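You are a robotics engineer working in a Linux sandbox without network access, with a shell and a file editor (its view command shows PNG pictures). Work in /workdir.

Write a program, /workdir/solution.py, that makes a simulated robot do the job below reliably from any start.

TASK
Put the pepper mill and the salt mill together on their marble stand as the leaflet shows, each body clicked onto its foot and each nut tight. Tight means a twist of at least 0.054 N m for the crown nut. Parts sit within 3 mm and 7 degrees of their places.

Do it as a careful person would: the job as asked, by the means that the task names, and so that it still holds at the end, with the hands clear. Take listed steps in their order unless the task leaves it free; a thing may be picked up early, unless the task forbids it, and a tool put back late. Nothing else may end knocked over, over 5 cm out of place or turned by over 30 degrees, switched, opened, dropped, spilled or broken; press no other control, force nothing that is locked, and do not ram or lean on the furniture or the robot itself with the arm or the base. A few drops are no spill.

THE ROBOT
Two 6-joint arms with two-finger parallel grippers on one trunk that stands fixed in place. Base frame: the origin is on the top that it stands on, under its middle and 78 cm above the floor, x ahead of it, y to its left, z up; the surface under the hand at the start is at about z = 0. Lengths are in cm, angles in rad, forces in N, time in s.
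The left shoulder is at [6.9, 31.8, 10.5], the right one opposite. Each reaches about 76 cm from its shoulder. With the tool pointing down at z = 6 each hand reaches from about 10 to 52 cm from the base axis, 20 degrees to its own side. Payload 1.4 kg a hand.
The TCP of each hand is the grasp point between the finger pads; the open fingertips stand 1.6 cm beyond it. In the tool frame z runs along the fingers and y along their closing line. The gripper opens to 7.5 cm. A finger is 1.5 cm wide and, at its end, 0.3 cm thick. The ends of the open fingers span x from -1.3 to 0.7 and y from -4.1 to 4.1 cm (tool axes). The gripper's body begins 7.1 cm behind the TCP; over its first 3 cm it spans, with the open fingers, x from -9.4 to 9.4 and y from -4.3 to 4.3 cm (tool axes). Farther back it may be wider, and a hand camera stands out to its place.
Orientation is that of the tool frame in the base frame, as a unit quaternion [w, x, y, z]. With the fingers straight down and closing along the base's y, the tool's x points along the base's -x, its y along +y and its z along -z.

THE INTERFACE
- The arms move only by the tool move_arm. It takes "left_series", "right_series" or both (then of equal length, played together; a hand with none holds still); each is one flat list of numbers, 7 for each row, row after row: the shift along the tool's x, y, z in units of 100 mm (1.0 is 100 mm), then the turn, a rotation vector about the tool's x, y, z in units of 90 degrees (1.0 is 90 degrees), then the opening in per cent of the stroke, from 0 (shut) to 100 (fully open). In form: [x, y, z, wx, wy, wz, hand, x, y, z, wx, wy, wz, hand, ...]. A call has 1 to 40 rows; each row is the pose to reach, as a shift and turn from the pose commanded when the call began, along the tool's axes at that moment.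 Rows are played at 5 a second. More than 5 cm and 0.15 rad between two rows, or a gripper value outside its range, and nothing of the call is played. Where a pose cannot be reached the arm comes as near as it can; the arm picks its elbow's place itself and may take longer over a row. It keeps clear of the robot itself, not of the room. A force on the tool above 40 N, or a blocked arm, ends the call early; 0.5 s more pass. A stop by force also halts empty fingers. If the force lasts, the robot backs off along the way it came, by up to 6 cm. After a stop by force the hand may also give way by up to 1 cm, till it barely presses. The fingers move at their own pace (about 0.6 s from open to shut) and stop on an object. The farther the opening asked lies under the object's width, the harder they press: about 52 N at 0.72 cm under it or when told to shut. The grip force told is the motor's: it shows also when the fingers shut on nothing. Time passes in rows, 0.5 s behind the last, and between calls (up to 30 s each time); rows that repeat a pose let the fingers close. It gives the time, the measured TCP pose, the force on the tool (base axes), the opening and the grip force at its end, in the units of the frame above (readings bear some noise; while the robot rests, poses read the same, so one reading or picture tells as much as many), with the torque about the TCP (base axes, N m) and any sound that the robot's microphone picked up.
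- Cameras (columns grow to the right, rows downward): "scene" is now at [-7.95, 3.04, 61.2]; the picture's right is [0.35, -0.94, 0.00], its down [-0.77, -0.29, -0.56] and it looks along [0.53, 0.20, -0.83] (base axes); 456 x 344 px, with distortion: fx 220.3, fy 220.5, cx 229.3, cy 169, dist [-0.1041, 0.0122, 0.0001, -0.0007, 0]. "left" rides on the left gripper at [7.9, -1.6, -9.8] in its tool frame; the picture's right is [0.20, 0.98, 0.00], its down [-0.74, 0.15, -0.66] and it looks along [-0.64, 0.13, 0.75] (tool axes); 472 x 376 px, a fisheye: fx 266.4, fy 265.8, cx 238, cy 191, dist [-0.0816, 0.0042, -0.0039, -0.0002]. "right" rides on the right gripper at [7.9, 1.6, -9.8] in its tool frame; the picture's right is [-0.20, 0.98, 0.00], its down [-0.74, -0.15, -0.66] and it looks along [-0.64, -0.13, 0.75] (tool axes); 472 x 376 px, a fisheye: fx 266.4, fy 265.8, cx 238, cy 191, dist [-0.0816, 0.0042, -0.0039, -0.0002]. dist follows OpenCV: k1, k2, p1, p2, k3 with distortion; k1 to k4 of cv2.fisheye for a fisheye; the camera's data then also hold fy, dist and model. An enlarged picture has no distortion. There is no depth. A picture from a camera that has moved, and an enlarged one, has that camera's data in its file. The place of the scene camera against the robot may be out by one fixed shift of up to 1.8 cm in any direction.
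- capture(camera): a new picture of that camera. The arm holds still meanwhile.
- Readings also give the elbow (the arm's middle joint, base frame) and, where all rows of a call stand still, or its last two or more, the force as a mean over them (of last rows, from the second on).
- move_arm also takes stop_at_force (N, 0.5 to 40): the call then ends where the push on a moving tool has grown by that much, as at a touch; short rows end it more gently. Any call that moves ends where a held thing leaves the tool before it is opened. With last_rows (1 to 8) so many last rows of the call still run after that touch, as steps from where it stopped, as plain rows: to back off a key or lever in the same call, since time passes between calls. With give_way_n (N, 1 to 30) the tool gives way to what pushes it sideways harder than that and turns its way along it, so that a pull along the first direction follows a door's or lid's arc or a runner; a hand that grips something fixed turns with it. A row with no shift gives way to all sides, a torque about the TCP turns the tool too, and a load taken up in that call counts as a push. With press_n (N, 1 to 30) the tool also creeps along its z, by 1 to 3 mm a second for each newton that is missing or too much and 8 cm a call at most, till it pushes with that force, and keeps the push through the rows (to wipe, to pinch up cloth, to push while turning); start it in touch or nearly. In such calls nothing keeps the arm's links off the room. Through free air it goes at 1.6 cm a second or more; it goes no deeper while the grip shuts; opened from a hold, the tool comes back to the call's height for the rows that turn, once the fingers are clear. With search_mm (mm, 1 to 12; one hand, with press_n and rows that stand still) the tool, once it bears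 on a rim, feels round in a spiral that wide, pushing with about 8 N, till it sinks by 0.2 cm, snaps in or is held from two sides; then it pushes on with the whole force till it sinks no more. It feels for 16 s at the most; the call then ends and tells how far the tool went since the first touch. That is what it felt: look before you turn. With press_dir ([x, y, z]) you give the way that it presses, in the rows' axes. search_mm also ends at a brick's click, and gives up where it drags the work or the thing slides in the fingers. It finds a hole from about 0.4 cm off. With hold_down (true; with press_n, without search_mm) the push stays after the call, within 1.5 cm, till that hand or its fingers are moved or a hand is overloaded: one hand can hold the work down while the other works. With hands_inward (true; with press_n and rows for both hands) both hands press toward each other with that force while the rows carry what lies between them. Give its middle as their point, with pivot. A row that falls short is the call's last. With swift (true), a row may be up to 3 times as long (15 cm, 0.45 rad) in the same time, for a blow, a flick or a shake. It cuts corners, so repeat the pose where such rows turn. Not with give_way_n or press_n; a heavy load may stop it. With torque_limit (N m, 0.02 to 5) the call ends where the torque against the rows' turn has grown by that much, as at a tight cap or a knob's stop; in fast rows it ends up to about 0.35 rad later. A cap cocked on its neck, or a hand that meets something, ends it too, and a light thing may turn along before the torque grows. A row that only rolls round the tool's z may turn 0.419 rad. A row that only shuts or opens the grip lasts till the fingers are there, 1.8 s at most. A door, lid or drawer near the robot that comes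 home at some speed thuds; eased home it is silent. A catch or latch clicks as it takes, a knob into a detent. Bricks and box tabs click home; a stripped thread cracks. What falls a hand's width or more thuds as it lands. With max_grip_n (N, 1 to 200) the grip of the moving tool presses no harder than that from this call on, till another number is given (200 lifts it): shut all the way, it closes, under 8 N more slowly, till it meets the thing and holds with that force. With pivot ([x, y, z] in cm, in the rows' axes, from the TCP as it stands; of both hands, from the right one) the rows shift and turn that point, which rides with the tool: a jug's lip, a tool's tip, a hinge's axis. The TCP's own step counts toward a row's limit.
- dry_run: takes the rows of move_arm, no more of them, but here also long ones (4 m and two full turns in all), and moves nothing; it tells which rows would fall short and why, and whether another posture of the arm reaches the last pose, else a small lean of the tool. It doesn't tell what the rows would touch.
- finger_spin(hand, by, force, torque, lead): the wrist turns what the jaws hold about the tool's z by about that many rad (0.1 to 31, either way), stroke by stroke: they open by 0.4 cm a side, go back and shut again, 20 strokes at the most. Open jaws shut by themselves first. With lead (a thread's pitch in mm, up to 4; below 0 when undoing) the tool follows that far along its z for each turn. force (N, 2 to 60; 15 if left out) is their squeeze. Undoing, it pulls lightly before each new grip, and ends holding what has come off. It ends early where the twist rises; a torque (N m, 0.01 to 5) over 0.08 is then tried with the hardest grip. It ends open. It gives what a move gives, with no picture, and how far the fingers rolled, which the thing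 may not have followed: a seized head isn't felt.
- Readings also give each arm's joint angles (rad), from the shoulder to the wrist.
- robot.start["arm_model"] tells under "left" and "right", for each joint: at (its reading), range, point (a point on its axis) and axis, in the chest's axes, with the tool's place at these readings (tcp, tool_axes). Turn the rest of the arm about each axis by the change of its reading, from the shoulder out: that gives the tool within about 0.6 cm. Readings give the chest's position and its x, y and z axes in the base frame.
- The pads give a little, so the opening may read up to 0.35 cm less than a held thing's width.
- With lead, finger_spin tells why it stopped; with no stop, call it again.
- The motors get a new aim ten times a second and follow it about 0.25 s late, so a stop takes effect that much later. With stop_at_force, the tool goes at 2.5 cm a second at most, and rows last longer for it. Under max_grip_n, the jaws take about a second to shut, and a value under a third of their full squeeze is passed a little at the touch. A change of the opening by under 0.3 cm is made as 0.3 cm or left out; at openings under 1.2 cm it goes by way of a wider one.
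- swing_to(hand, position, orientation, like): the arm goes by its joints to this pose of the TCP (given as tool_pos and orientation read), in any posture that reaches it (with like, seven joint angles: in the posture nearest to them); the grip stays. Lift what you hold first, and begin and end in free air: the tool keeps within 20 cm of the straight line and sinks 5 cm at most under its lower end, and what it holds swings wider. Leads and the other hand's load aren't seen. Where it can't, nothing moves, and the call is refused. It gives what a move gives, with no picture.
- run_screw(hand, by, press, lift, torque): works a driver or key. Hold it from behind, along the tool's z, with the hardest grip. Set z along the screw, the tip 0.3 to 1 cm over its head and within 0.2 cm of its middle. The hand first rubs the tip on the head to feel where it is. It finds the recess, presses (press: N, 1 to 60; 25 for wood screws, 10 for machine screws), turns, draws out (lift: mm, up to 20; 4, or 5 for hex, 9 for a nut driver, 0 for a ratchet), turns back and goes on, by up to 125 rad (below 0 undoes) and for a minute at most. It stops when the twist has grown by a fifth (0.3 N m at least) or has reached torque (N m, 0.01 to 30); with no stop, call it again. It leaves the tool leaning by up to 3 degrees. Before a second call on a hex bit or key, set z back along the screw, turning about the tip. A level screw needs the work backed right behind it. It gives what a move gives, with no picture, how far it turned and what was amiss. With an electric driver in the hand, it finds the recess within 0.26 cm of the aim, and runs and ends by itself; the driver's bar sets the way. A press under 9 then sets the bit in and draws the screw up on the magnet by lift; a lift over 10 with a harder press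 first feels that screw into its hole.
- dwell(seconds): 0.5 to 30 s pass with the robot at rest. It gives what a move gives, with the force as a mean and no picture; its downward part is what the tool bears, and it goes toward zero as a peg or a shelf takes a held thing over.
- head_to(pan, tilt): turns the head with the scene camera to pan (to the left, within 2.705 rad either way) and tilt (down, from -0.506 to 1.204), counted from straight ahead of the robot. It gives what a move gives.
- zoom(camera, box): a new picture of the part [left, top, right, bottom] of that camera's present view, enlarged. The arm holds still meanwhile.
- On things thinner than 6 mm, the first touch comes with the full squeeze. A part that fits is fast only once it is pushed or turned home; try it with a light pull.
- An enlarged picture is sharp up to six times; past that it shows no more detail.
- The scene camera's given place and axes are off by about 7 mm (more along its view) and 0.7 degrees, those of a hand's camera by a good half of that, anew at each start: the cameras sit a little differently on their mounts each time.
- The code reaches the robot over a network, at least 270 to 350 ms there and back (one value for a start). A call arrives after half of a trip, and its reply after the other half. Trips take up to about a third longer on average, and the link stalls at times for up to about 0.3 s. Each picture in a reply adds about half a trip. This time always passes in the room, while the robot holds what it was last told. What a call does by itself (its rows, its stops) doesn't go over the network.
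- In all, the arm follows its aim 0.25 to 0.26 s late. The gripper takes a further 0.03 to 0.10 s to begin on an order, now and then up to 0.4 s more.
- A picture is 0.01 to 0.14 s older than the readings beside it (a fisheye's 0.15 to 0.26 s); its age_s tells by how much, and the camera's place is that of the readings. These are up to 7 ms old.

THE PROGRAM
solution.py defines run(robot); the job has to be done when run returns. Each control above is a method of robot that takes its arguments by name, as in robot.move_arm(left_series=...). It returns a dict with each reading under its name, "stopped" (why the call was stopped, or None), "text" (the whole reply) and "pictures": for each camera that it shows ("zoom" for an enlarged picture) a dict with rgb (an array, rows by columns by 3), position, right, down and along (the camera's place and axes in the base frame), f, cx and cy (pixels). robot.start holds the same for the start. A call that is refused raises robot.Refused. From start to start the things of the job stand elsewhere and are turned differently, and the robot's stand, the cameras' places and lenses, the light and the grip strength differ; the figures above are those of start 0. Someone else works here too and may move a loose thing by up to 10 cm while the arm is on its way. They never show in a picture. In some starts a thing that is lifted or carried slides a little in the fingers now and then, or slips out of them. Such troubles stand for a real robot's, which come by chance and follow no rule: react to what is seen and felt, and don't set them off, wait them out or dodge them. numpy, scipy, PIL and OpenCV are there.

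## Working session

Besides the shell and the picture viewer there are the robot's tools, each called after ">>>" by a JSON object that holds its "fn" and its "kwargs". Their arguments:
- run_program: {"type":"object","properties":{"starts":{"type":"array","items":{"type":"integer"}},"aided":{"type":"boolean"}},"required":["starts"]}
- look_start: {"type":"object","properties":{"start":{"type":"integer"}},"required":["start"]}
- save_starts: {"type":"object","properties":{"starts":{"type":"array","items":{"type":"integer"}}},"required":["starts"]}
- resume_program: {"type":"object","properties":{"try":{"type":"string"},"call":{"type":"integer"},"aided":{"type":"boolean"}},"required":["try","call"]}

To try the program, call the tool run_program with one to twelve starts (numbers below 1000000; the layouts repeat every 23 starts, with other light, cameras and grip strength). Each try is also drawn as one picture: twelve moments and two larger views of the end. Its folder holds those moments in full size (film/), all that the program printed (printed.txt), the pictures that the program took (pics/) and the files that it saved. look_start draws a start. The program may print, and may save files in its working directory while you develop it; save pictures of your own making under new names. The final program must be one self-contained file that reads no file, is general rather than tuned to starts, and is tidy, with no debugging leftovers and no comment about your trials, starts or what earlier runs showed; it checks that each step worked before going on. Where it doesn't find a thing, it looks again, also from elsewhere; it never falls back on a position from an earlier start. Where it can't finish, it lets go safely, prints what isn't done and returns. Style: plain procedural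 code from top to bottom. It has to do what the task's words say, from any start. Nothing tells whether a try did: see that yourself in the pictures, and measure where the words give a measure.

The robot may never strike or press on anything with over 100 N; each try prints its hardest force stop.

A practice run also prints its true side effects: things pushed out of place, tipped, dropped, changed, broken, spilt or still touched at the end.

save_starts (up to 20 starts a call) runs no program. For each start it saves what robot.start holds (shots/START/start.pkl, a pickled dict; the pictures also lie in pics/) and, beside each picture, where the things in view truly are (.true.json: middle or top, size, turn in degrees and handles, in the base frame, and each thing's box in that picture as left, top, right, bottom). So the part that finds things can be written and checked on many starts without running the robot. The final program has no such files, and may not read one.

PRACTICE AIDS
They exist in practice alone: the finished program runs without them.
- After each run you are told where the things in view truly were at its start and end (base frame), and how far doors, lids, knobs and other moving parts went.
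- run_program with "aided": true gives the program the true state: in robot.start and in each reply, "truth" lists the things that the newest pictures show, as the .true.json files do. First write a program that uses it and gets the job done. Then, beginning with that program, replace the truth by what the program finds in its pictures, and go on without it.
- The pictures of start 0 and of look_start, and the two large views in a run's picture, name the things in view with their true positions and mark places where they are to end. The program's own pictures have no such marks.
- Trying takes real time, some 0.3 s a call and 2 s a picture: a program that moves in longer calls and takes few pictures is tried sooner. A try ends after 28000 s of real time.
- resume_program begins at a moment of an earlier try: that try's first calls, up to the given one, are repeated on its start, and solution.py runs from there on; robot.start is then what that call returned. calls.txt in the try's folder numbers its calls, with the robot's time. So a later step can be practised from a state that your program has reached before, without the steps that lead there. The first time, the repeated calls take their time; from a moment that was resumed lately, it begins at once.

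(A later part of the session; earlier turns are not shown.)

View /workdir/dev/a.png

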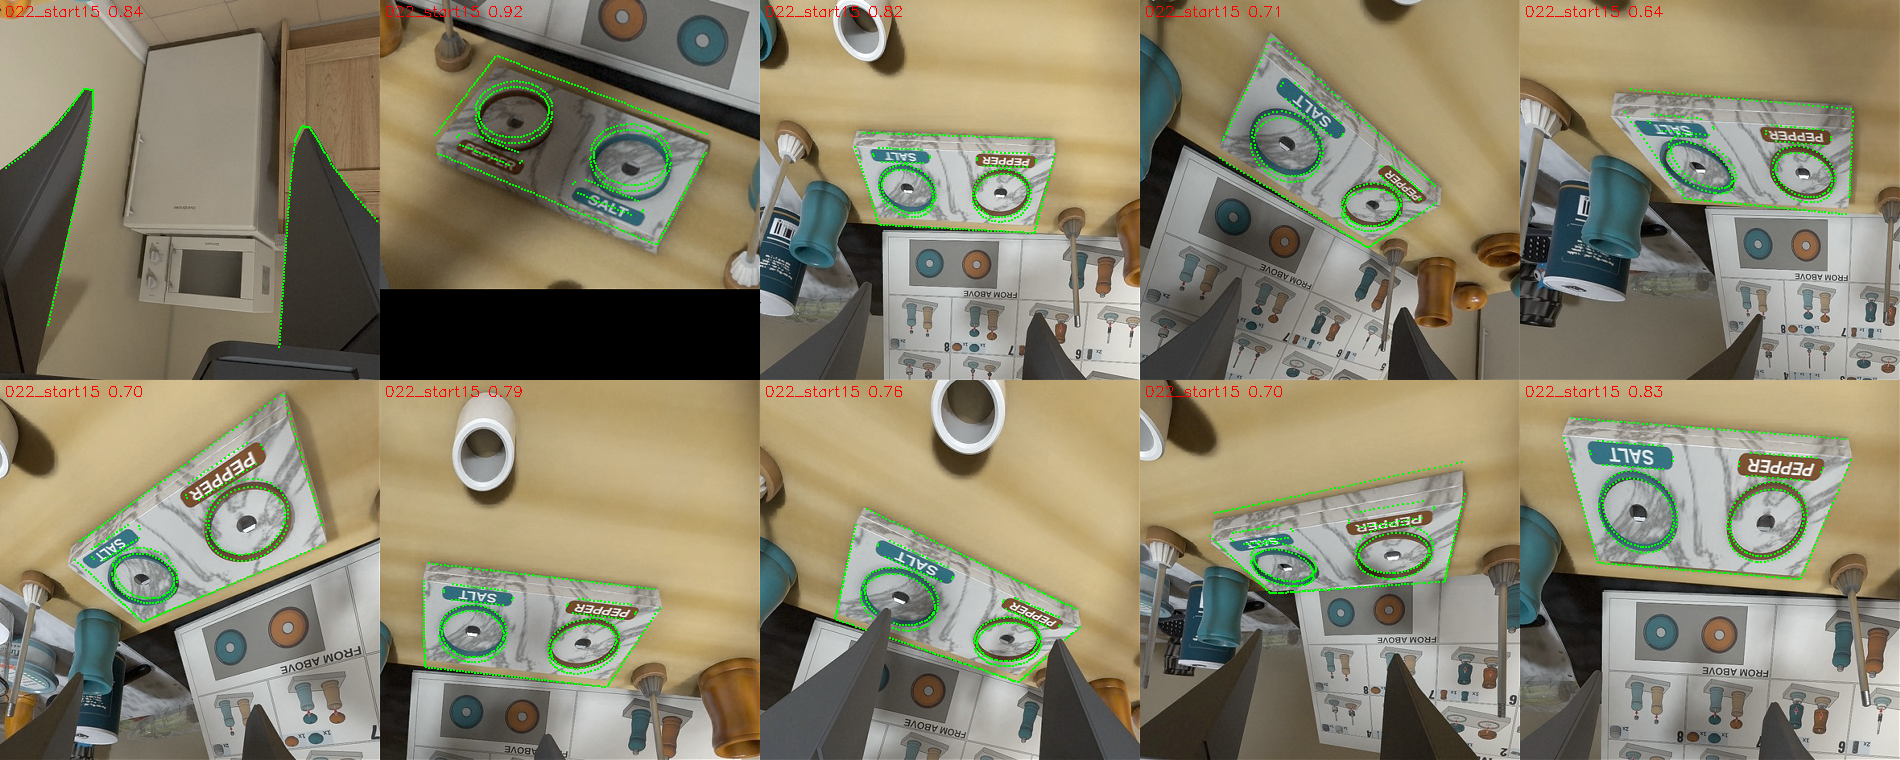

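```bash
cd /workdir/runs; for s in 0 2 3 4 6 8 10 11 12 13 15 21; do echo "== $s"; grep -A3 '== picked' 022_start$s/trace.txt | grep -E 'watch|STOPPED' | awk '!/^--/' | cut -c1-175 | awk '{k=$4; if (k!=last || NR==1 || 1) print}' | sed -E 's/off \[[^]]*\] //; s/tip[^s]*s /s /' ; done 2>&1 | head -150
```

```text
== 0
[55 136s] watch foot d [0.19 0.12 0.25] L 2.86 lean [ 0.7 -0.1] s 0.8 0.44 [0.9, 0.9] | E[-0.01 -0.05  0.01] y-112 t1 L2.8
[80 195s] watch foot d [ 0.4 -0.3  0.2] L 3.07 lean [-1.1  0.7] s 0.7 0.44 [0.8, 0.8] | E[0.02 0.01 0.02] y-108 t1 L3.0
[83 201s] watch foot d [-0.27 -0.04  0.01] L 1.49 lean [ 0.4 -1.1] s 0.7 0.41 [0.8, 0.8] | E[-0.11 -0.04  0.04] y-108 t0 L1.4
[109 257s] watch shaft d [ 0.19  0.1  -0.02] L 2.72 lean [-1.   0.6] s 0.91 0.49 [1.0, 0.9] | E[-0.09  0.04  0.01] y-90 t1 L2.7
[112 261s] watch shaft d [0.13 0.01 0.16] L 1.02 lean [-0.5 -0.2] s 0.91 0.52 [1.0, 0.9] | E[-0.1   0.02  0.12] y-90 t0 L1.0
[135 306s] watch shaft d [ 0.04 -0.22  0.11] L 2.91 lean [0.3 0.3] s 0.93 0.55 [1.0, 0.9] | E[-0.06 -0.03  0.01] y-90 t0 L2.9
[138 310s] watch shaft d [-0.01 -0.04 -0.02] L 0.87 lean [ 0.3 -0.3] s 0.94 0.61 [1.0, 0.9] | E[-0.05 -0.02  0.07] y-90 t1 L0.8
[159 360s] watch ring d [0.3  0.34 0.21] L 14.63 lean [ 0.8 -0. ] s 0.95 0.81 [1.0, 0.9] | E[-0.06  0.03  0.03] y134 t0 L14.6
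[162 366s] watch ring d [-0.19 -0.13 -0.12] L 2.75 lean [1.  0.5] s 0.88 0.67 [0.9, 0.7] | E[ 0.02  0.   -0.05] y134 t1 L2.7
[184 419s] watch ring d [0.18 0.13 0.08] L 14.57 lean [ 1.1 -1. ] s 0.91 0.73 [1.0, 0.9] | E[ 0.   -0.01 -0.03] y-32 t1 L14.6
[187 425s] watch ring d [-0.22 -0.13 -0.01] L 2.92 lean [0.6 0.1] s 0.85 0.72 [0.9, 0.9] | E[0.03 0.02 0.02] y-33 t0 L2.9
[211 484s] watch spring d [0.14 0.29 0.25] L 15.15 lean [ 0.1 -0.2] s 0.88 0.32 [1.0, 0.9] | E[-0.    0.02  0.05] y-150 t1 L15.1
[239 542s] watch spring d [0.14 0.07 0.25] L 15.17 lean [0.1 0.2] s 0.83 0.26 [1.0, 0.9] | E[0.   0.01 0.07] y-164 t0 L15.1
[266 596s] watch body d [ 0.01  0.41 -0.23] L 14.33 lean [ 3.2 -0.1] s 0.84 0.51 [0.9, 0.9] | E[ 0.05  0.07 -0.38] y-141 t2 L14.6
[269 604s] watch body d [ 0.05 -0.17  0.34] L 3.12 lean [1.1 0.6] s 0.81 0.55 [1.0, 0.5] | E[ 0.03 -0.05  0.02] y-141 t1 L3.1
[299 677s] watch body d [ 0.22 -0.15  0.08] L 14.69 lean [2.3 0.3] s 0.83 0.59 [1.0, 0.9] | E[ 0.11  0.06 -0.11] y-102 t1 L14.7
[302 686s] watch body d [-0.04  0.09 -0.03] L 2.73 lean [ 0.2 -0.4] s 0.88 0.53 [0.9, 0.5] | E[-0.02  0.01 -0.07] y-101 t0 L2.8
== 2
[54 129s] watch foot d [0.29 0.01 0.29] L 2.8 lean [ 1.6 -0.1] s 0.82 0.47 [0.9, 0.9] | E[-0.13 -0.06  0.15] y-112 t1 L2.6
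[87 203s] watch foot d [ 0.46 -0.28  0.14] L 3.02 lean [-0.9  1.3] s 0.78 0.38 [0.8, 0.9] | E[ 0.01 -0.    0.07] y-102 t1 L2.9
[90 208s] watch foot d [-0.15  0.11  0.  ] L 1.4 lean [ 1.1 -1.2] s 0.76 0.39 [0.8, 0.9] | E[-0.04 -0.04  0.05] y-102 t1 L1.3
[112 259s] watch shaft d [ 0.25  0.14 -0.03] L 2.69 lean [-0.1  0.4] s 0.89 0.47 [1.0, 0.9] | E[-0.03 -0.01  0.09] y-90 t0 L2.7
[115 262s] watch shaft d [ 0.05 -0.04  0.01] L 0.95 lean [0.3 0.1] s 0.89 0.52 [0.9, 0.9] | E[-0.03  0.01  0.05] y-90 t0 L0.9
[138 306s] watch shaft d [ 0.09 -0.12  0.11] L 2.78 lean [ 0.6 -0.7] s 0.93 0.6 [1.0, 0.9] | E[ 0.06 -0.04  0.08] y-93 t1 L2.7
[141 310s] watch shaft d [ 0.13  0.02 -0.  ] L 0.94 lean [-0.2 -0.2] s 0.91 0.57 [0.9, 0.9] | E[-0.05 -0.03  0.04] y-93 t0 L0.9
[168 373s] watch ring d [0.3  0.4  0.17] L 14.78 lean [ 0.3 -0. ] s 0.97 0.66 [1.0, 0.9] | E[ 0.    0.07 -0.02] y132 t0 L14.7
[171 379s] watch ring d [-0.19 -0.25 -0.1 ] L 2.64 lean [0.9 0.8] s 0.93 0.69 [0.9, 0.8] | E[-0.04 -0.04  0.04] y132 t1 L2.6
== 3
[55 138s] watch foot d [ 0.28 -0.05  0.1 ] L 2.44 lean [ 1.1 -0.3] s 0.85 0.51 [0.9, 0.9] | E[-0.07 -0.05  0.08] y-110 t1 L2.3
[85 210s] watch foot d [ 0.32 -0.3   0.25] L 2.96 lean [ 0.3 -0.2] s 0.79 0.44 [0.8, 0.9] | E[-0.06 -0.01  0.01] y-109 t0 L2.9
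[88 215s] watch foot d [-0.2  -0.09  0.  ] L 1.15 lean [ 0.6 -0.7] s 0.77 0.46 [0.8, 0.9] | E[-0.1  -0.03  0.  ] y-109 t0 L1.1
[116 277s] watch shaft d [ 0.1   0.05 -0.02] L 2.6 lean [-0.3  0.8] s 0.91 0.52 [1.0, 0.9] | E[-0.09  0.02  0.1 ] y-88 t1 L2.5
[119 281s] watch shaft d [ 0.17 -0.03  0.03] L 0.83 lean [0.1 0.3] s 0.91 0.57 [0.9, 0.9] | E[-0.09  0.02  0.03] y-88 t0 L0.8
[150 344s] watch shaft d [-0.02 -0.18  0.13] L 2.71 lean [-0.  -0.1] s 0.95 0.54 [0.9, 1.0] | E[-0.02 -0.02  0.01] y-89 t1 L2.7
[153 348s] watch shaft d [0.13 0.01 0.03] L 0.85 lean [ 0.2 -0.2] s 0.94 0.56 [0.9, 0.9] | E[0.02 0.05 0.05] y-89 t0 L0.8
[178 410s] watch ring d [0.25 0.17 0.29] L 14.59 lean [0.5 0.3] s 0.96 0.65 [1.0, 0.9] | E[-0.12 -0.03 -0.01] y136 t0 L14.5
[181 416s] watch ring d [-0.05 -0.18 -0.13] L 2.43 lean [0.8 0.3] s 0.96 0.75 [0.9, 0.9] | E[0.02 0.01 0.03] y136 t1 L2.4
[225 531s] watch ring d [0.27 0.03 0.2 ] L 14.55 lean [ 1.7 -0.4] s 0.94 0.61 [1.0, 0.9] | E[-0.    0.1  -0.05] y-59 t1 L14.6
[228 537s] watch ring d [-0.33 -0.33 -0.09] L 2.62 lean [ 0.1 -0.2] s 0.94 0.77 [0.9, 0.9] | E[-0.05  0.01  0.02] y-59 t0 L2.6
[253 595s] watch spring d [0.33 0.19 0.41] L 14.85 lean [1.4 0.2] s 0.93 0.28 [1.0, 0.9] | E[-0.05  0.04  0.05] y171 t1 L14.8
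[287 661s] watch spring d [-0.02  0.01  0.19] L 14.98 lean [ 0.4 -0. ] s 0.92 0.35 [0.9, 0.9] | E[-0.06  0.    0.08] y-153 t0 L14.9
[316 719s] watch body d [0.08 0.13 0.2 ] L 14.69 lean [1.3 0.5] s 0.94 0.6 [1.0, 0.9] | E[ 0.06  0.09 -0.01] y-140 t1 L14.7
[319 726s] watch body d [ 0.28 -0.22 -0.13] L 2.45 lean [-0.   0.3] s 0.81 0.57 [0.9, 0.8] | E[ 0.12 -0.   -0.05] y-139 t2 L2.4
[345 780s] watch body d [ 0.16 -0.26  0.2 ] L 14.9 lean [2.  0.8] s 0.94 0.66 [1.0, 1.0] | E[0.05 0.03 0.  ] y-87 t1 L14.9
[348 787s] watch body d [-0.06  0.09 -0.03] L 2.68 lean [ 0.6 -0.4] s 0.93 0.6 [0.9, 0.7] | E[-0.01 -0.04 -0.02] y-87 t1 L2.6
[373 838s] watch head d [0.14 0.03 0.11] L 14.57 lean [ 0.2 -0.4] s 0.9 0.58 [0.9, 0.9] | E[-0.04  0.    0.02] y-113 t1 L14.5
[405 904s] watch head d [ 0.2  -0.23  0.13] L 14.57 lean [ 2.2 -0.5] s 0.94 0.61 [1.0, 0.9] | E[-0.09  0.06  0.02] y-130 t3 L14.4
[433 960s] watch nut d [0.32 0.05 0.03] L 14.95 lean [ 0.9 -0.4] s 0.97 0.58 [0.9, 0.7] | E[ 0.04  0.03 -0.05] y-140 t1 L15.0
[505 1244s] watch nut d [ 0.29 -0.04 -0.05] L 14.98 lean [ 1.  -0.8] s 0.93 0.56 [0.9, 0.4] | E[-0.04  0.    0.08] y-107 t1 L14.9
[695 1635s] watch nut d [ 0.37 -0.04  0.03] L 14.88 lean [ 1.8 -1.1] s 0.9 0.52 [0.9, 0.4] | E[ 0.02  0.04 -0.02] y-115 t1 L14.9
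[873 1999s] watch nut d [ 0.22 -0.06 -0.07] L 14.72 lean [ 0.8 -0.3] s 0.94 0.48 [0.9, 0.5] | E[-0.13  0.03  0.02] y-108 t0 L14.8
== 4
[55 136s] watch foot d [0.14 0.1  0.33] L 2.92 lean [ 0.2 -0.8] s 0.87 0.49 [0.9, 0.9] | E[-0.06 -0.06  0.17] y-145 t1 L2.7
[58 140s] watch foot d [ 0.07 -0.25  0.02] L 1.57 lean [-0.2 -0. ] s 0.86 0.55 [0.9, 0.9] | E[-0.19 -0.05  0.12] y-145 t1 L1.4
[104 262s] watch foot d [ 0.03 -0.17  0.16] L 3.17 lean [-0.7 -0.4] s 0.8 0.43 [0.8, 0.9] | E[0.01 0.02 0.02] y-171 t1 L3.1
[107 268s] watch foot d [ 0.06 -0.01  0.07] L 1.41 lean [ 0.1 -0.4] s 0.79 0.39 [0.8, 0.9] | E[-0.06 -0.04  0.06] y-171 t1 L1.3
[134 328s] watch shaft d [ 0.24  0.18 -0.07] L 2.61 lean [-1.4  1. ] s 0.98 0.51 [1.0, 1.0] | E[-0.07  0.03  0.11] y-88 t1 L2.5
[137 332s] watch shaft d [0.07 0.01 0.06] L 1.01 lean [0.  0.2] s 0.93 0.54 [0.9, 0.9] | E[-0.05 -0.    0.11] y-88 t1 L0.9
[158 374s] watch shaft d [-0.08 -0.43 -1.02] L 1.99 lean [1.5 2.9] s 0.95 0.51 [0.9, 1.0] | E[-0.13 -0.01  0.08] y-85 t3 L1.8
== 6
[54 133s] watch foot d [0.23 0.09 0.08] L 2.68 lean [ 0.2 -0.6] s 0.83 0.44 [0.9, 0.9] | E[-0.02  0.02  0.03] y-114 t1 L2.6
[80 193s] watch foot d [ 0.34 -0.36  0.21] L 2.99 lean [ 0.4 -0. ] s 0.73 0.36 [0.8, 0.9] | E[-0.08  0.    0.04] y-119 t0 L3.0
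[83 198s] watch foot d [-0.15  0.04 -0.07] L 1.11 lean [ 0.7 -0.7] s 0.78 0.42 [0.9, 0.9] | E[-0.04 -0.    0.06] y-118 t0 L1.0
[104 247s] watch shaft d [0.22 0.09 0.  ] L 2.67 lean [0.2 0.8] s 0.95 0.48 [1.0, 0.9] | E[-0.02 -0.03  0.07] y-89 t1 L2.6
[107 251s] watch shaft d [ 0.26 -0.02  0.11] L 0.92 lean [0.4 0.3] s 0.88 0.48 [0.9, 0.9] | E[ 0.03 -0.02  0.02] y-89 t1 L0.9
[131 297s] watch shaft d [ 0.04 -0.1   0.13] L 2.66 lean [ 0.8 -0.9] s 0.96 0.63 [1.0, 1.0] | E[0.03 0.01 0.06] y-90 t1 L2.6
[134 301s] watch shaft d [ 0.06  0.05 -0.06] L 0.76 lean [ 0.5 -0.2] s 0.96 0.67 [0.9, 1.0] | E[-0.01  0.02  0.06] y-89 t0 L0.7
[158 358s] STOPPED move_arm stopped in row 11 (left hand): the held thing left the tool; the commanded pose is now the measured one
== 8
[55 133s] watch foot d [0.33 0.06 0.2 ] L 3.03 lean [-0.1 -0.4] s 0.78 0.43 [0.9, 0.9] | E[-0.05 -0.01  0.08] y-116 t1 L2.9
[58 138s] watch foot d [-0.25 -0.18  0.05] L 1.52 lean [ 0.4 -0.2] s 0.81 0.46 [0.9, 0.9] | E[-0.11  0.01  0.07] y-116 t0 L1.4
[78 184s] watch foot d [ 0.16 -0.27  0.19] L 3.05 lean [0.1 0. ] s 0.76 0.41 [0.8, 0.9] | E[-0.04 -0.03  0.1 ] y-131 t0 L3.0
[81 189s] watch foot d [-0.02 -0.04 -0.03] L 1.19 lean [ 0.5 -0.7] s 0.72 0.42 [0.8, 0.9] | E[-0.14 -0.05  0.04] y-131 t0 L1.1
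[104 243s] watch shaft d [0.16 0.02 0.01] L 2.56 lean [0.5 0.9] s 0.93 0.57 [1.0, 0.9] | E[-0.05 -0.02  0.06] y-89 t1 L2.5
[107 246s] watch shaft d [ 0.25 -0.    0.06] L 0.78 lean [ 0.2 -0.2] s 0.91 0.56 [0.9, 0.9] | E[-0.09 -0.04  0.08] y-88 t1 L0.7
[131 291s] watch shaft d [ 0.16 -0.17  0.02] L 2.53 lean [ 0.2 -0.1] s 0.89 0.5 [1.0, 0.9] | E[-0.    0.02  0.03] y-91 t0 L2.5
[134 295s] watch shaft d [ 0.06 -0.08  0.  ] L 0.75 lean [ 0.3 -0.5] s 0.9 0.57 [0.9, 0.9] | E[-0.06  0.04  0.05] y-91 t1 L0.7
[160 353s] watch ring d [0.31 0.31 0.16] L 14.55 lean [0.9 1. ] s 0.95 0.58 [1.0, 0.9] | E[0.02 0.04 0.05] y124 t1 L14.5
[163 359s] watch ring d [-0.21 -0.14 -0.1 ] L 2.58 lean [ 0.7 -0.2] s 0.9 0.7 [0.9, 0.8] | E[-0.04 -0.04 -0.02] y124 t1 L2.5
[189 414s] watch ring d [0.38 0.12 0.09] L 14.4 lean [ 1.1 -0.5] s 0.83 0.6 [1.0, 0.9] | E[ 0.05  0.1  -0.1 ] y-39 t1 L14.5
[192 422s] watch ring d [-0.24 -0.02  0.01] L 2.73 lean [ 0.5 -0.5] s 0.92 0.68 [0.8, 0.8] | E[-0.   -0.04  0.03] y-39 t1 L2.7
[215 472s] watch spring d [0.06 0.3  0.18] L 15.08 lean [-0.2 -0.1] s 0.64 0.31 [1.0, 0.9] | E[-0.06  0.    0.08] y-140 t1 L15.0
[242 524s] watch spring d [0.22 0.16 0.11] L 15.09 lean [-0.3  0. ] s 0.81 0.28 [1.0, 0.9] | E[ 0.17  0.06 -0.01] y-145 t1 L15.1
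[267 574s] watch body d [0.15 0.29 0.12] L 14.62 lean [ 1.  -0.1] s 0.92 0.66 [1.0, 0.9] | E[-0.07  0.07  0.02] y-125 t1 L14.5
[270 580s] watch body d [-0.02 -0.13 -0.03] L 2.57 lean [ 0.7 -0.1] s 0.9 0.59 [0.9, 0.8] | E[-0.08 -0.01  0.07] y-125 t1 L2.5
[296 634s] watch body d [ 0.09  0.01 -0.06] L 14.3 lean [ 0.5 -1.3] s 0.92 0.61 [1.0, 1.0] | E[ 0.05  0.09 -0.1 ] y-156 t1 L14.3
[299 640s] watch body d [-0.05 -0.11 -0.03] L 2.57 lean [ 0.9 -0.6] s 0.92 0.57 [0.9, 0.7] | E[ 0.02 -0.04  0.07] y-156 t1 L2.5
[323 690s] watch head d [ 0.17  0.19 -0.01] L 14.53 lean [ 0.5 -0.3] s 0.86 0.66 [1.0, 0.9] | E[-0.07  0.01  0.08] y-124 t1 L14.4
[351 748s] watch head d [ 0.2  -0.03  0.2 ] L 15.17 lean [-1.1 -0.5] s 0.87 0.52 [1.0, 0.9] | E[-0.04  0.    0.02] y-134 t1 L15.0
[388 822s] watch nut d [ 0.3   0.13 -0.05] L 14.93 lean [ 0.4 -0.4] s 0.9 0.54 [1.0, 0.8] | E[0.01 0.11 0.03] y-110 t1 L14.9
[448 1092s] watch nut d [ 0.18 -0.11  0.11] L 15.48 lean [-0.3 -0.5] s 0.99 0.47 [0.9, 0.8] | E[ 0.04 -0.   -0.02] y-136 t2 L15.5
== 10
[55 136s] watch foot d [0.3  0.07 0.09] L 2.65 lean [ 0.6 -0.4] s 0.8 0.48 [0.9, 0.8] | E[-0.02 -0.04 -0.  ] y-113 t1 L2.6
[80 196s] watch foot d [ 0.4  -0.22  0.06] L 2.87 lean [-0.2  0.6] s 0.74 0.42 [0.8, 0.9] | E[ 0.03 -0.04  0.02] y-117 t0 L2.9
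[106 257s] watch shaft d [ 0.29  0.12 -0.03] L 2.54 lean [0.5 0.7] s 0.92 0.55 [1.0, 0.9] | E[-0.02  0.02  0.04] y-84 t1 L2.5
[109 261s] watch shaft d [ 0.13 -0.03  0.05] L 0.87 lean [1.1 0.3] s 0.92 0.58 [1.0, 0.9] | E[-0.01  0.03  0.06] y-85 t1 L0.8
[132 305s] watch shaft d [ 0.17 -0.3  -0.01] L 2.61 lean [ 1.2 -0.1] s 0.89 0.51 [1.0, 0.9] | E[0.04 0.01 0.01] y-91 t1 L2.6
[135 309s] watch shaft d [ 0.05  0.02 -0.1 ] L 0.73 lean [ 0.5 -0.2] s 0.91 0.55 [0.9, 0.9] | E[0.01 0.   0.03] y-91 t0 L0.7
[159 364s] watch ring d [0.33 0.29 0.08] L 14.46 lean [1.3 0.1] s 0.97 0.8 [1.0, 0.9] | E[-0.04 -0.06 -0.04] y132 t1 L14.5
[162 370s] watch ring d [-0.2  -0.08 -0.06] L 2.58 lean [1.  0.2] s 0.89 0.72 [0.9, 0.9] | E[-0.03 -0.05 -0.02] y132 t0 L2.6
[187 426s] watch ring d [ 0.19  0.14 -0.06] L 14.35 lean [ 1.  -0.9] s 0.9 0.62 [1.0, 0.9] | E[-0.   -0.06 -0.05] y-31 t1 L14.4
[190 434s] watch ring d [-0.26 -0.2   0.12] L 2.83 lean [0.5 0. ] s 0.92 0.74 [0.9, 0.9] | E[-0.01 -0.05  0.03] y-31 t0 L2.8
[211 487s] watch spring d [0.38 0.28 0.25] L 14.69 lean [1.2 0.2] s 0.82 0.27 [1.0, 0.9] | E[ 0.   -0.02 -0.01] y178 t0 L14.7
[240 546s] watch spring d [0.28 0.04 0.11] L 15.06 lean [ 0.2 -0.4] s 0.86 0.3 [1.0, 0.9] | E[ 0.08 -0.05  0.06] y-159 t0 L15.0
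[268 604s] watch body d [0.17 0.23 0.01] L 14.29 lean [2.5 0.1] s 0.91 0.63 [0.9, 0.9] | E[-0.04  0.04 -0.02] y-140 t2 L14.3
[271 612s] watch body d [ 0.19 -0.08  0.04] L 2.57 lean [1.  0.1] s 0.86 0.58 [1.0, 0.5] | E[ 0.   -0.05 -0.03] y-140 t1 L2.6
[293 660s] watch body d [ 0.13 -0.3  -0.01] L 14.52 lean [2.1 0.2] s 0.88 0.63 [1.0, 0.9] | E[-0.03 -0.04  0.01] y-100 t1 L14.4
[296 667s] watch body d [ 0.01  0.02 -0.01] L 2.73 lean [ 1.5 -0.5] s 0.87 0.61 [0.9, 0.5] | E[0.05 0.01 0.03] y-100 t1 L2.7
[327 729s] watch head d [ 0.25  0.06 -0.23] L 14.28 lean [0.9 0.1] s 0.86 0.59 [0.9, 0.9] | E[ 0.07  0.03 -0.07] y-114 t2 L14.2
[353 785s] watch head d [ 0.13 -0.14  0.04] L 14.57 lean [ 0.3 -0.7] s 0.87 0.63 [1.0, 0.8] | E[-0.05 -0.07  0.02] y-117 t1 L14.5
[383 852s] watch nut d [ 0.33  0.11 -0.11] L 14.81 lean [-0.1 -0.1] s 0.96 0.69 [1.0, 0.8] | E[0.04 0.01 0.01] y-179 t1 L14.8
[435 1107s] watch nut d [ 0.51 -0.28 -0.01] L 14.43 lean [-0.1  0.5] s 0.95 0.58 [1.0, 0.9] | E[-0.02 -0.    0.03] y-119 t1 L14.4
== 11
[56 134s] watch foot d [0.09 0.   0.24] L 2.99 lean [ 1.  -0.3] s 0.85 0.56 [0.9, 0.9] | E[-0.15 -0.06  0.14] y-104 t0 L2.8
[59 139s] watch foot d [-0.03 -0.16 -0.04] L 1.29 lean [ 0.5 -0.4] s 0.86 0.52 [0.8, 0.9] | E[-0.12 -0.07  0.14] y-105 t0 L1.1
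[105 254s] watch foot d [ 0.27 -0.28  0.07] L 2.73 lean [0.3 0.2] s 0.75 0.49 [0.8, 0.9] | E[ 0.01 -0.05 -0.02] y-91 t0 L2.7
[129 306s] watch shaft d [0.2  0.06 0.01] L 2.64 lean [0.1 0.6] s 0.96 0.58 [1.0, 1.0] | E[0.01 0.01 0.04] y-91 t1 L2.6
[132 309s] watch shaft d [ 0.13 -0.14  0.16] L 0.97 lean [-0.4 -0.1] s 0.9 0.54 [0.9, 0.9] | E[-0.11 -0.04  0.17] y-91 t0 L0.8
[153 349s] watch shaft d [ 0.06 -0.18  0.09] L 2.83 lean [ 1.  -0.8] s 0.96 0.62 [1.0, 1.0] | E[ 0.05 -0.04  0.02] y-90 t1 L2.8
[156 352s] watch shaft d [0.12 0.02 0.05] L 0.99 lean [-0.3 -0.6] s 0.93 0.59 [0.9, 0.9] | E[-0.01 -0.03 -0.01] y-90 t1 L1.0
[184 416s] watch ring d [0.31 0.3  0.05] L 14.67 lean [-0.1 -0.2] s 0.97 0.59 [1.0, 0.9] | E[-0.01 -0.02 -0.03] y125 t1 L14.6
[187 422s] watch ring d [-0.13 -0.19 -0.04] L 2.82 lean [0.4 0.2] s 0.87 0.66 [0.9, 0.9] | E[0.03 0.03 0.02] y125 t0 L2.8
[209 465s] watch ring d [ 0.22 -0.    0.14] L 14.82 lean [ 0.  -0.8] s 0.86 0.49 [1.0, 1.0] | E[-0.02 -0.03  0.02] y-39 t1 L14.8
[212 471s] watch ring d [-0.02 -0.15 -0.11] L 2.75 lean [-0.1 -0.7] s 0.94 0.8 [0.9, 0.9] | E[-0.04  0.   -0.05] y-40 t1 L2.7
[237 525s] watch spring d [0.25 0.29 0.18] L 14.86 lean [ 0.1 -0.1] s 0.92 0.31 [1.0, 0.9] | E[ 0.06 -0.02  0.06] y-178 t0 L14.8
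[263 576s] watch spring d [0.18 0.02 0.15] L 15.04 lean [-0.2 -0. ] s 0.93 0.32 [1.0, 0.9] | E[ 0.08 -0.    0.04] y-168 t0 L15.0
[289 630s] watch body d [0.14 0.23 0.09] L 14.81 lean [1.6 0.1] s 0.94 0.65 [1.0, 1.0] | E[0.12 0.07 0.01] y-143 t1 L14.8
[292 636s] watch body d [-0.01 -0.11 -0.02] L 2.75 lean [0.5 0.4] s 0.95 0.6 [1.0, 0.8] | E[ 0.03  0.02 -0.05] y-143 t0 L2.7
[317 684s] watch body d [ 0.21 -0.21  0.02] L 14.63 lean [ 1.4 -0. ] s 0.93 0.66 [1.0, 1.0] | E[0.01 0.03 0.03] y-98 t1 L14.6
[320 691s] watch body d [ 0.01  0.08 -0.01] L 2.77 lean [0.5 0. ] s 0.92 0.54 [0.9, 0.8] | E[-0.05 -0.01 -0.03] y-98 t0 L2.8
[344 738s] watch head d [0.03 0.12 0.04] L 14.69 lean [ 0.4 -0.6] s 0.93 0.62 [1.0, 0.9] | E[-0.05  0.    0.04] y-118 t1 L14.6
[376 804s] watch head d [ 0.3  -0.05  0.05] L 14.64 lean [-1.2 -1. ] s 0.95 0.68 [1.0, 0.9] | E[ 0.04  0.01 -0.01] y152 t1 L14.5
[410 866s] watch nut d [0.19 0.07 0.02] L 14.85 lean [ 0.5 -0.6] s 0.96 0.58 [0.9, 0.8] | E[0.01 0.06 0.05] y-120 t1 L14.8
[472 1121s] watch nut d [0.15 0.14 0.01] L 14.96 lean [ 0.4 -0.5] s 0.95 0.57 [1.0, 0.4] | E[0.03 0.04 0.06] y-162 t1 L14.9
[628 1404s] watch nut d [ 0.04  0.02 -0.  ] L 14.97 lean [-0.1 -0.3] s 0.89 0.51 [0.9, 0.6] | E[-0.13 -0.07 -0.03] y-160 t1 L15.0
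[766 1641s] watch nut d [-0.01  0.03 -0.02] L 14.78 lean [ 1.3 -0.5] s 0.89 0.55 [1.0, 0.5] | E[-0.18 -0.04 -0.02] y-157 t1 L14.8
== 12
[54 131s] watch foot d [ 0.27 -0.17  0.42] L 3.15 lean [1.4 0.1] s 0.83 0.53 [0.9, 0.9] | E[-0.17 -0.14  0.3 ] y-94 t0 L2.8
[57 137s] watch foot d [-0.11 -0.19 -0.17] L 1.32 lean [-0.1 -0.7] s 0.83 0.52 [0.9, 0.9] | E[-0.19 -0.11  0.27] y-95 t1 L1.0
[136 305s] watch foot d [ 0.43 -0.3   0.16] L 2.91 lean [-0.9  1.2] s 0.68 0.44 [0.8, 0.9] | E[ 0.07  0.04 -0.04] y-110 t1 L2.9
[139 310s] watch foot d [-0.36  0.02  0.16] L 1.59 lean [ 0.6 -0.6] s 0.7 0.47 [0.8, 0.9] | E[-0.17 -0.01  0.14] y-110 t1 L1.4
[164 363s] watch shaft d [ 0.33 -0.02 -0.12] L 2.66 lean [-0.2  0.7] s 0.92 0.56 [0.9, 0.9] | E[-0.08  0.06  0.06] y-83 t1 L2.6
[167 367s] watch shaft d [ 0.08 -0.    0.02] L 1.06 lean [-0.1  0.1] s 0.94 0.61 [0.9, 0.9] | E[-0.07  0.04  0.06] y-84 t0 L1.0
[191 416s] watch shaft d [ 0.51 -0.39  0.31] L 2.91 lean [0.1 0.3] s 0.9 0.57 [1.0, 0.9] | E[-0.02  0.06  0.11] y-88 t0 L2.8
[194 419s] watch shaft d [-0.27  0.04 -0.24] L 0.71 lean [ 0.5 -0.3] s 0.95 0.62 [0.9, 0.9] | E[-0.11 -0.04  0.11] y-88 t1 L0.6
[215 470s] watch ring d [0.4  0.33 0.12] L 14.81 lean [ 0.4 -1. ] s 0.96 0.51 [1.0, 0.9] | E[-0.01  0.13  0.01] y127 t1 L14.7
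[218 476s] watch ring d [-0.14 -0.36 -0.05] L 2.92 lean [0.1 0.1] s 0.86 0.66 [0.9, 0.9] | E[-0.02 -0.01  0.02] y127 t0 L2.9
[242 524s] watch ring d [ 0.49 -0.18  0.05] L 14.72 lean [-1.8  2. ] s 0.93 0.67 [1.0, 0.9] | E[0.06 0.09 0.02] y-127 t3 L14.7
[245 532s] watch ring d [-0.22 -0.04  0.03] L 2.8 lean [ 0.1 -0.4] s 0.94 0.77 [0.9, 0.9] | E[ 0.01 -0.05 -0.  ] y-127 t0 L2.8
```

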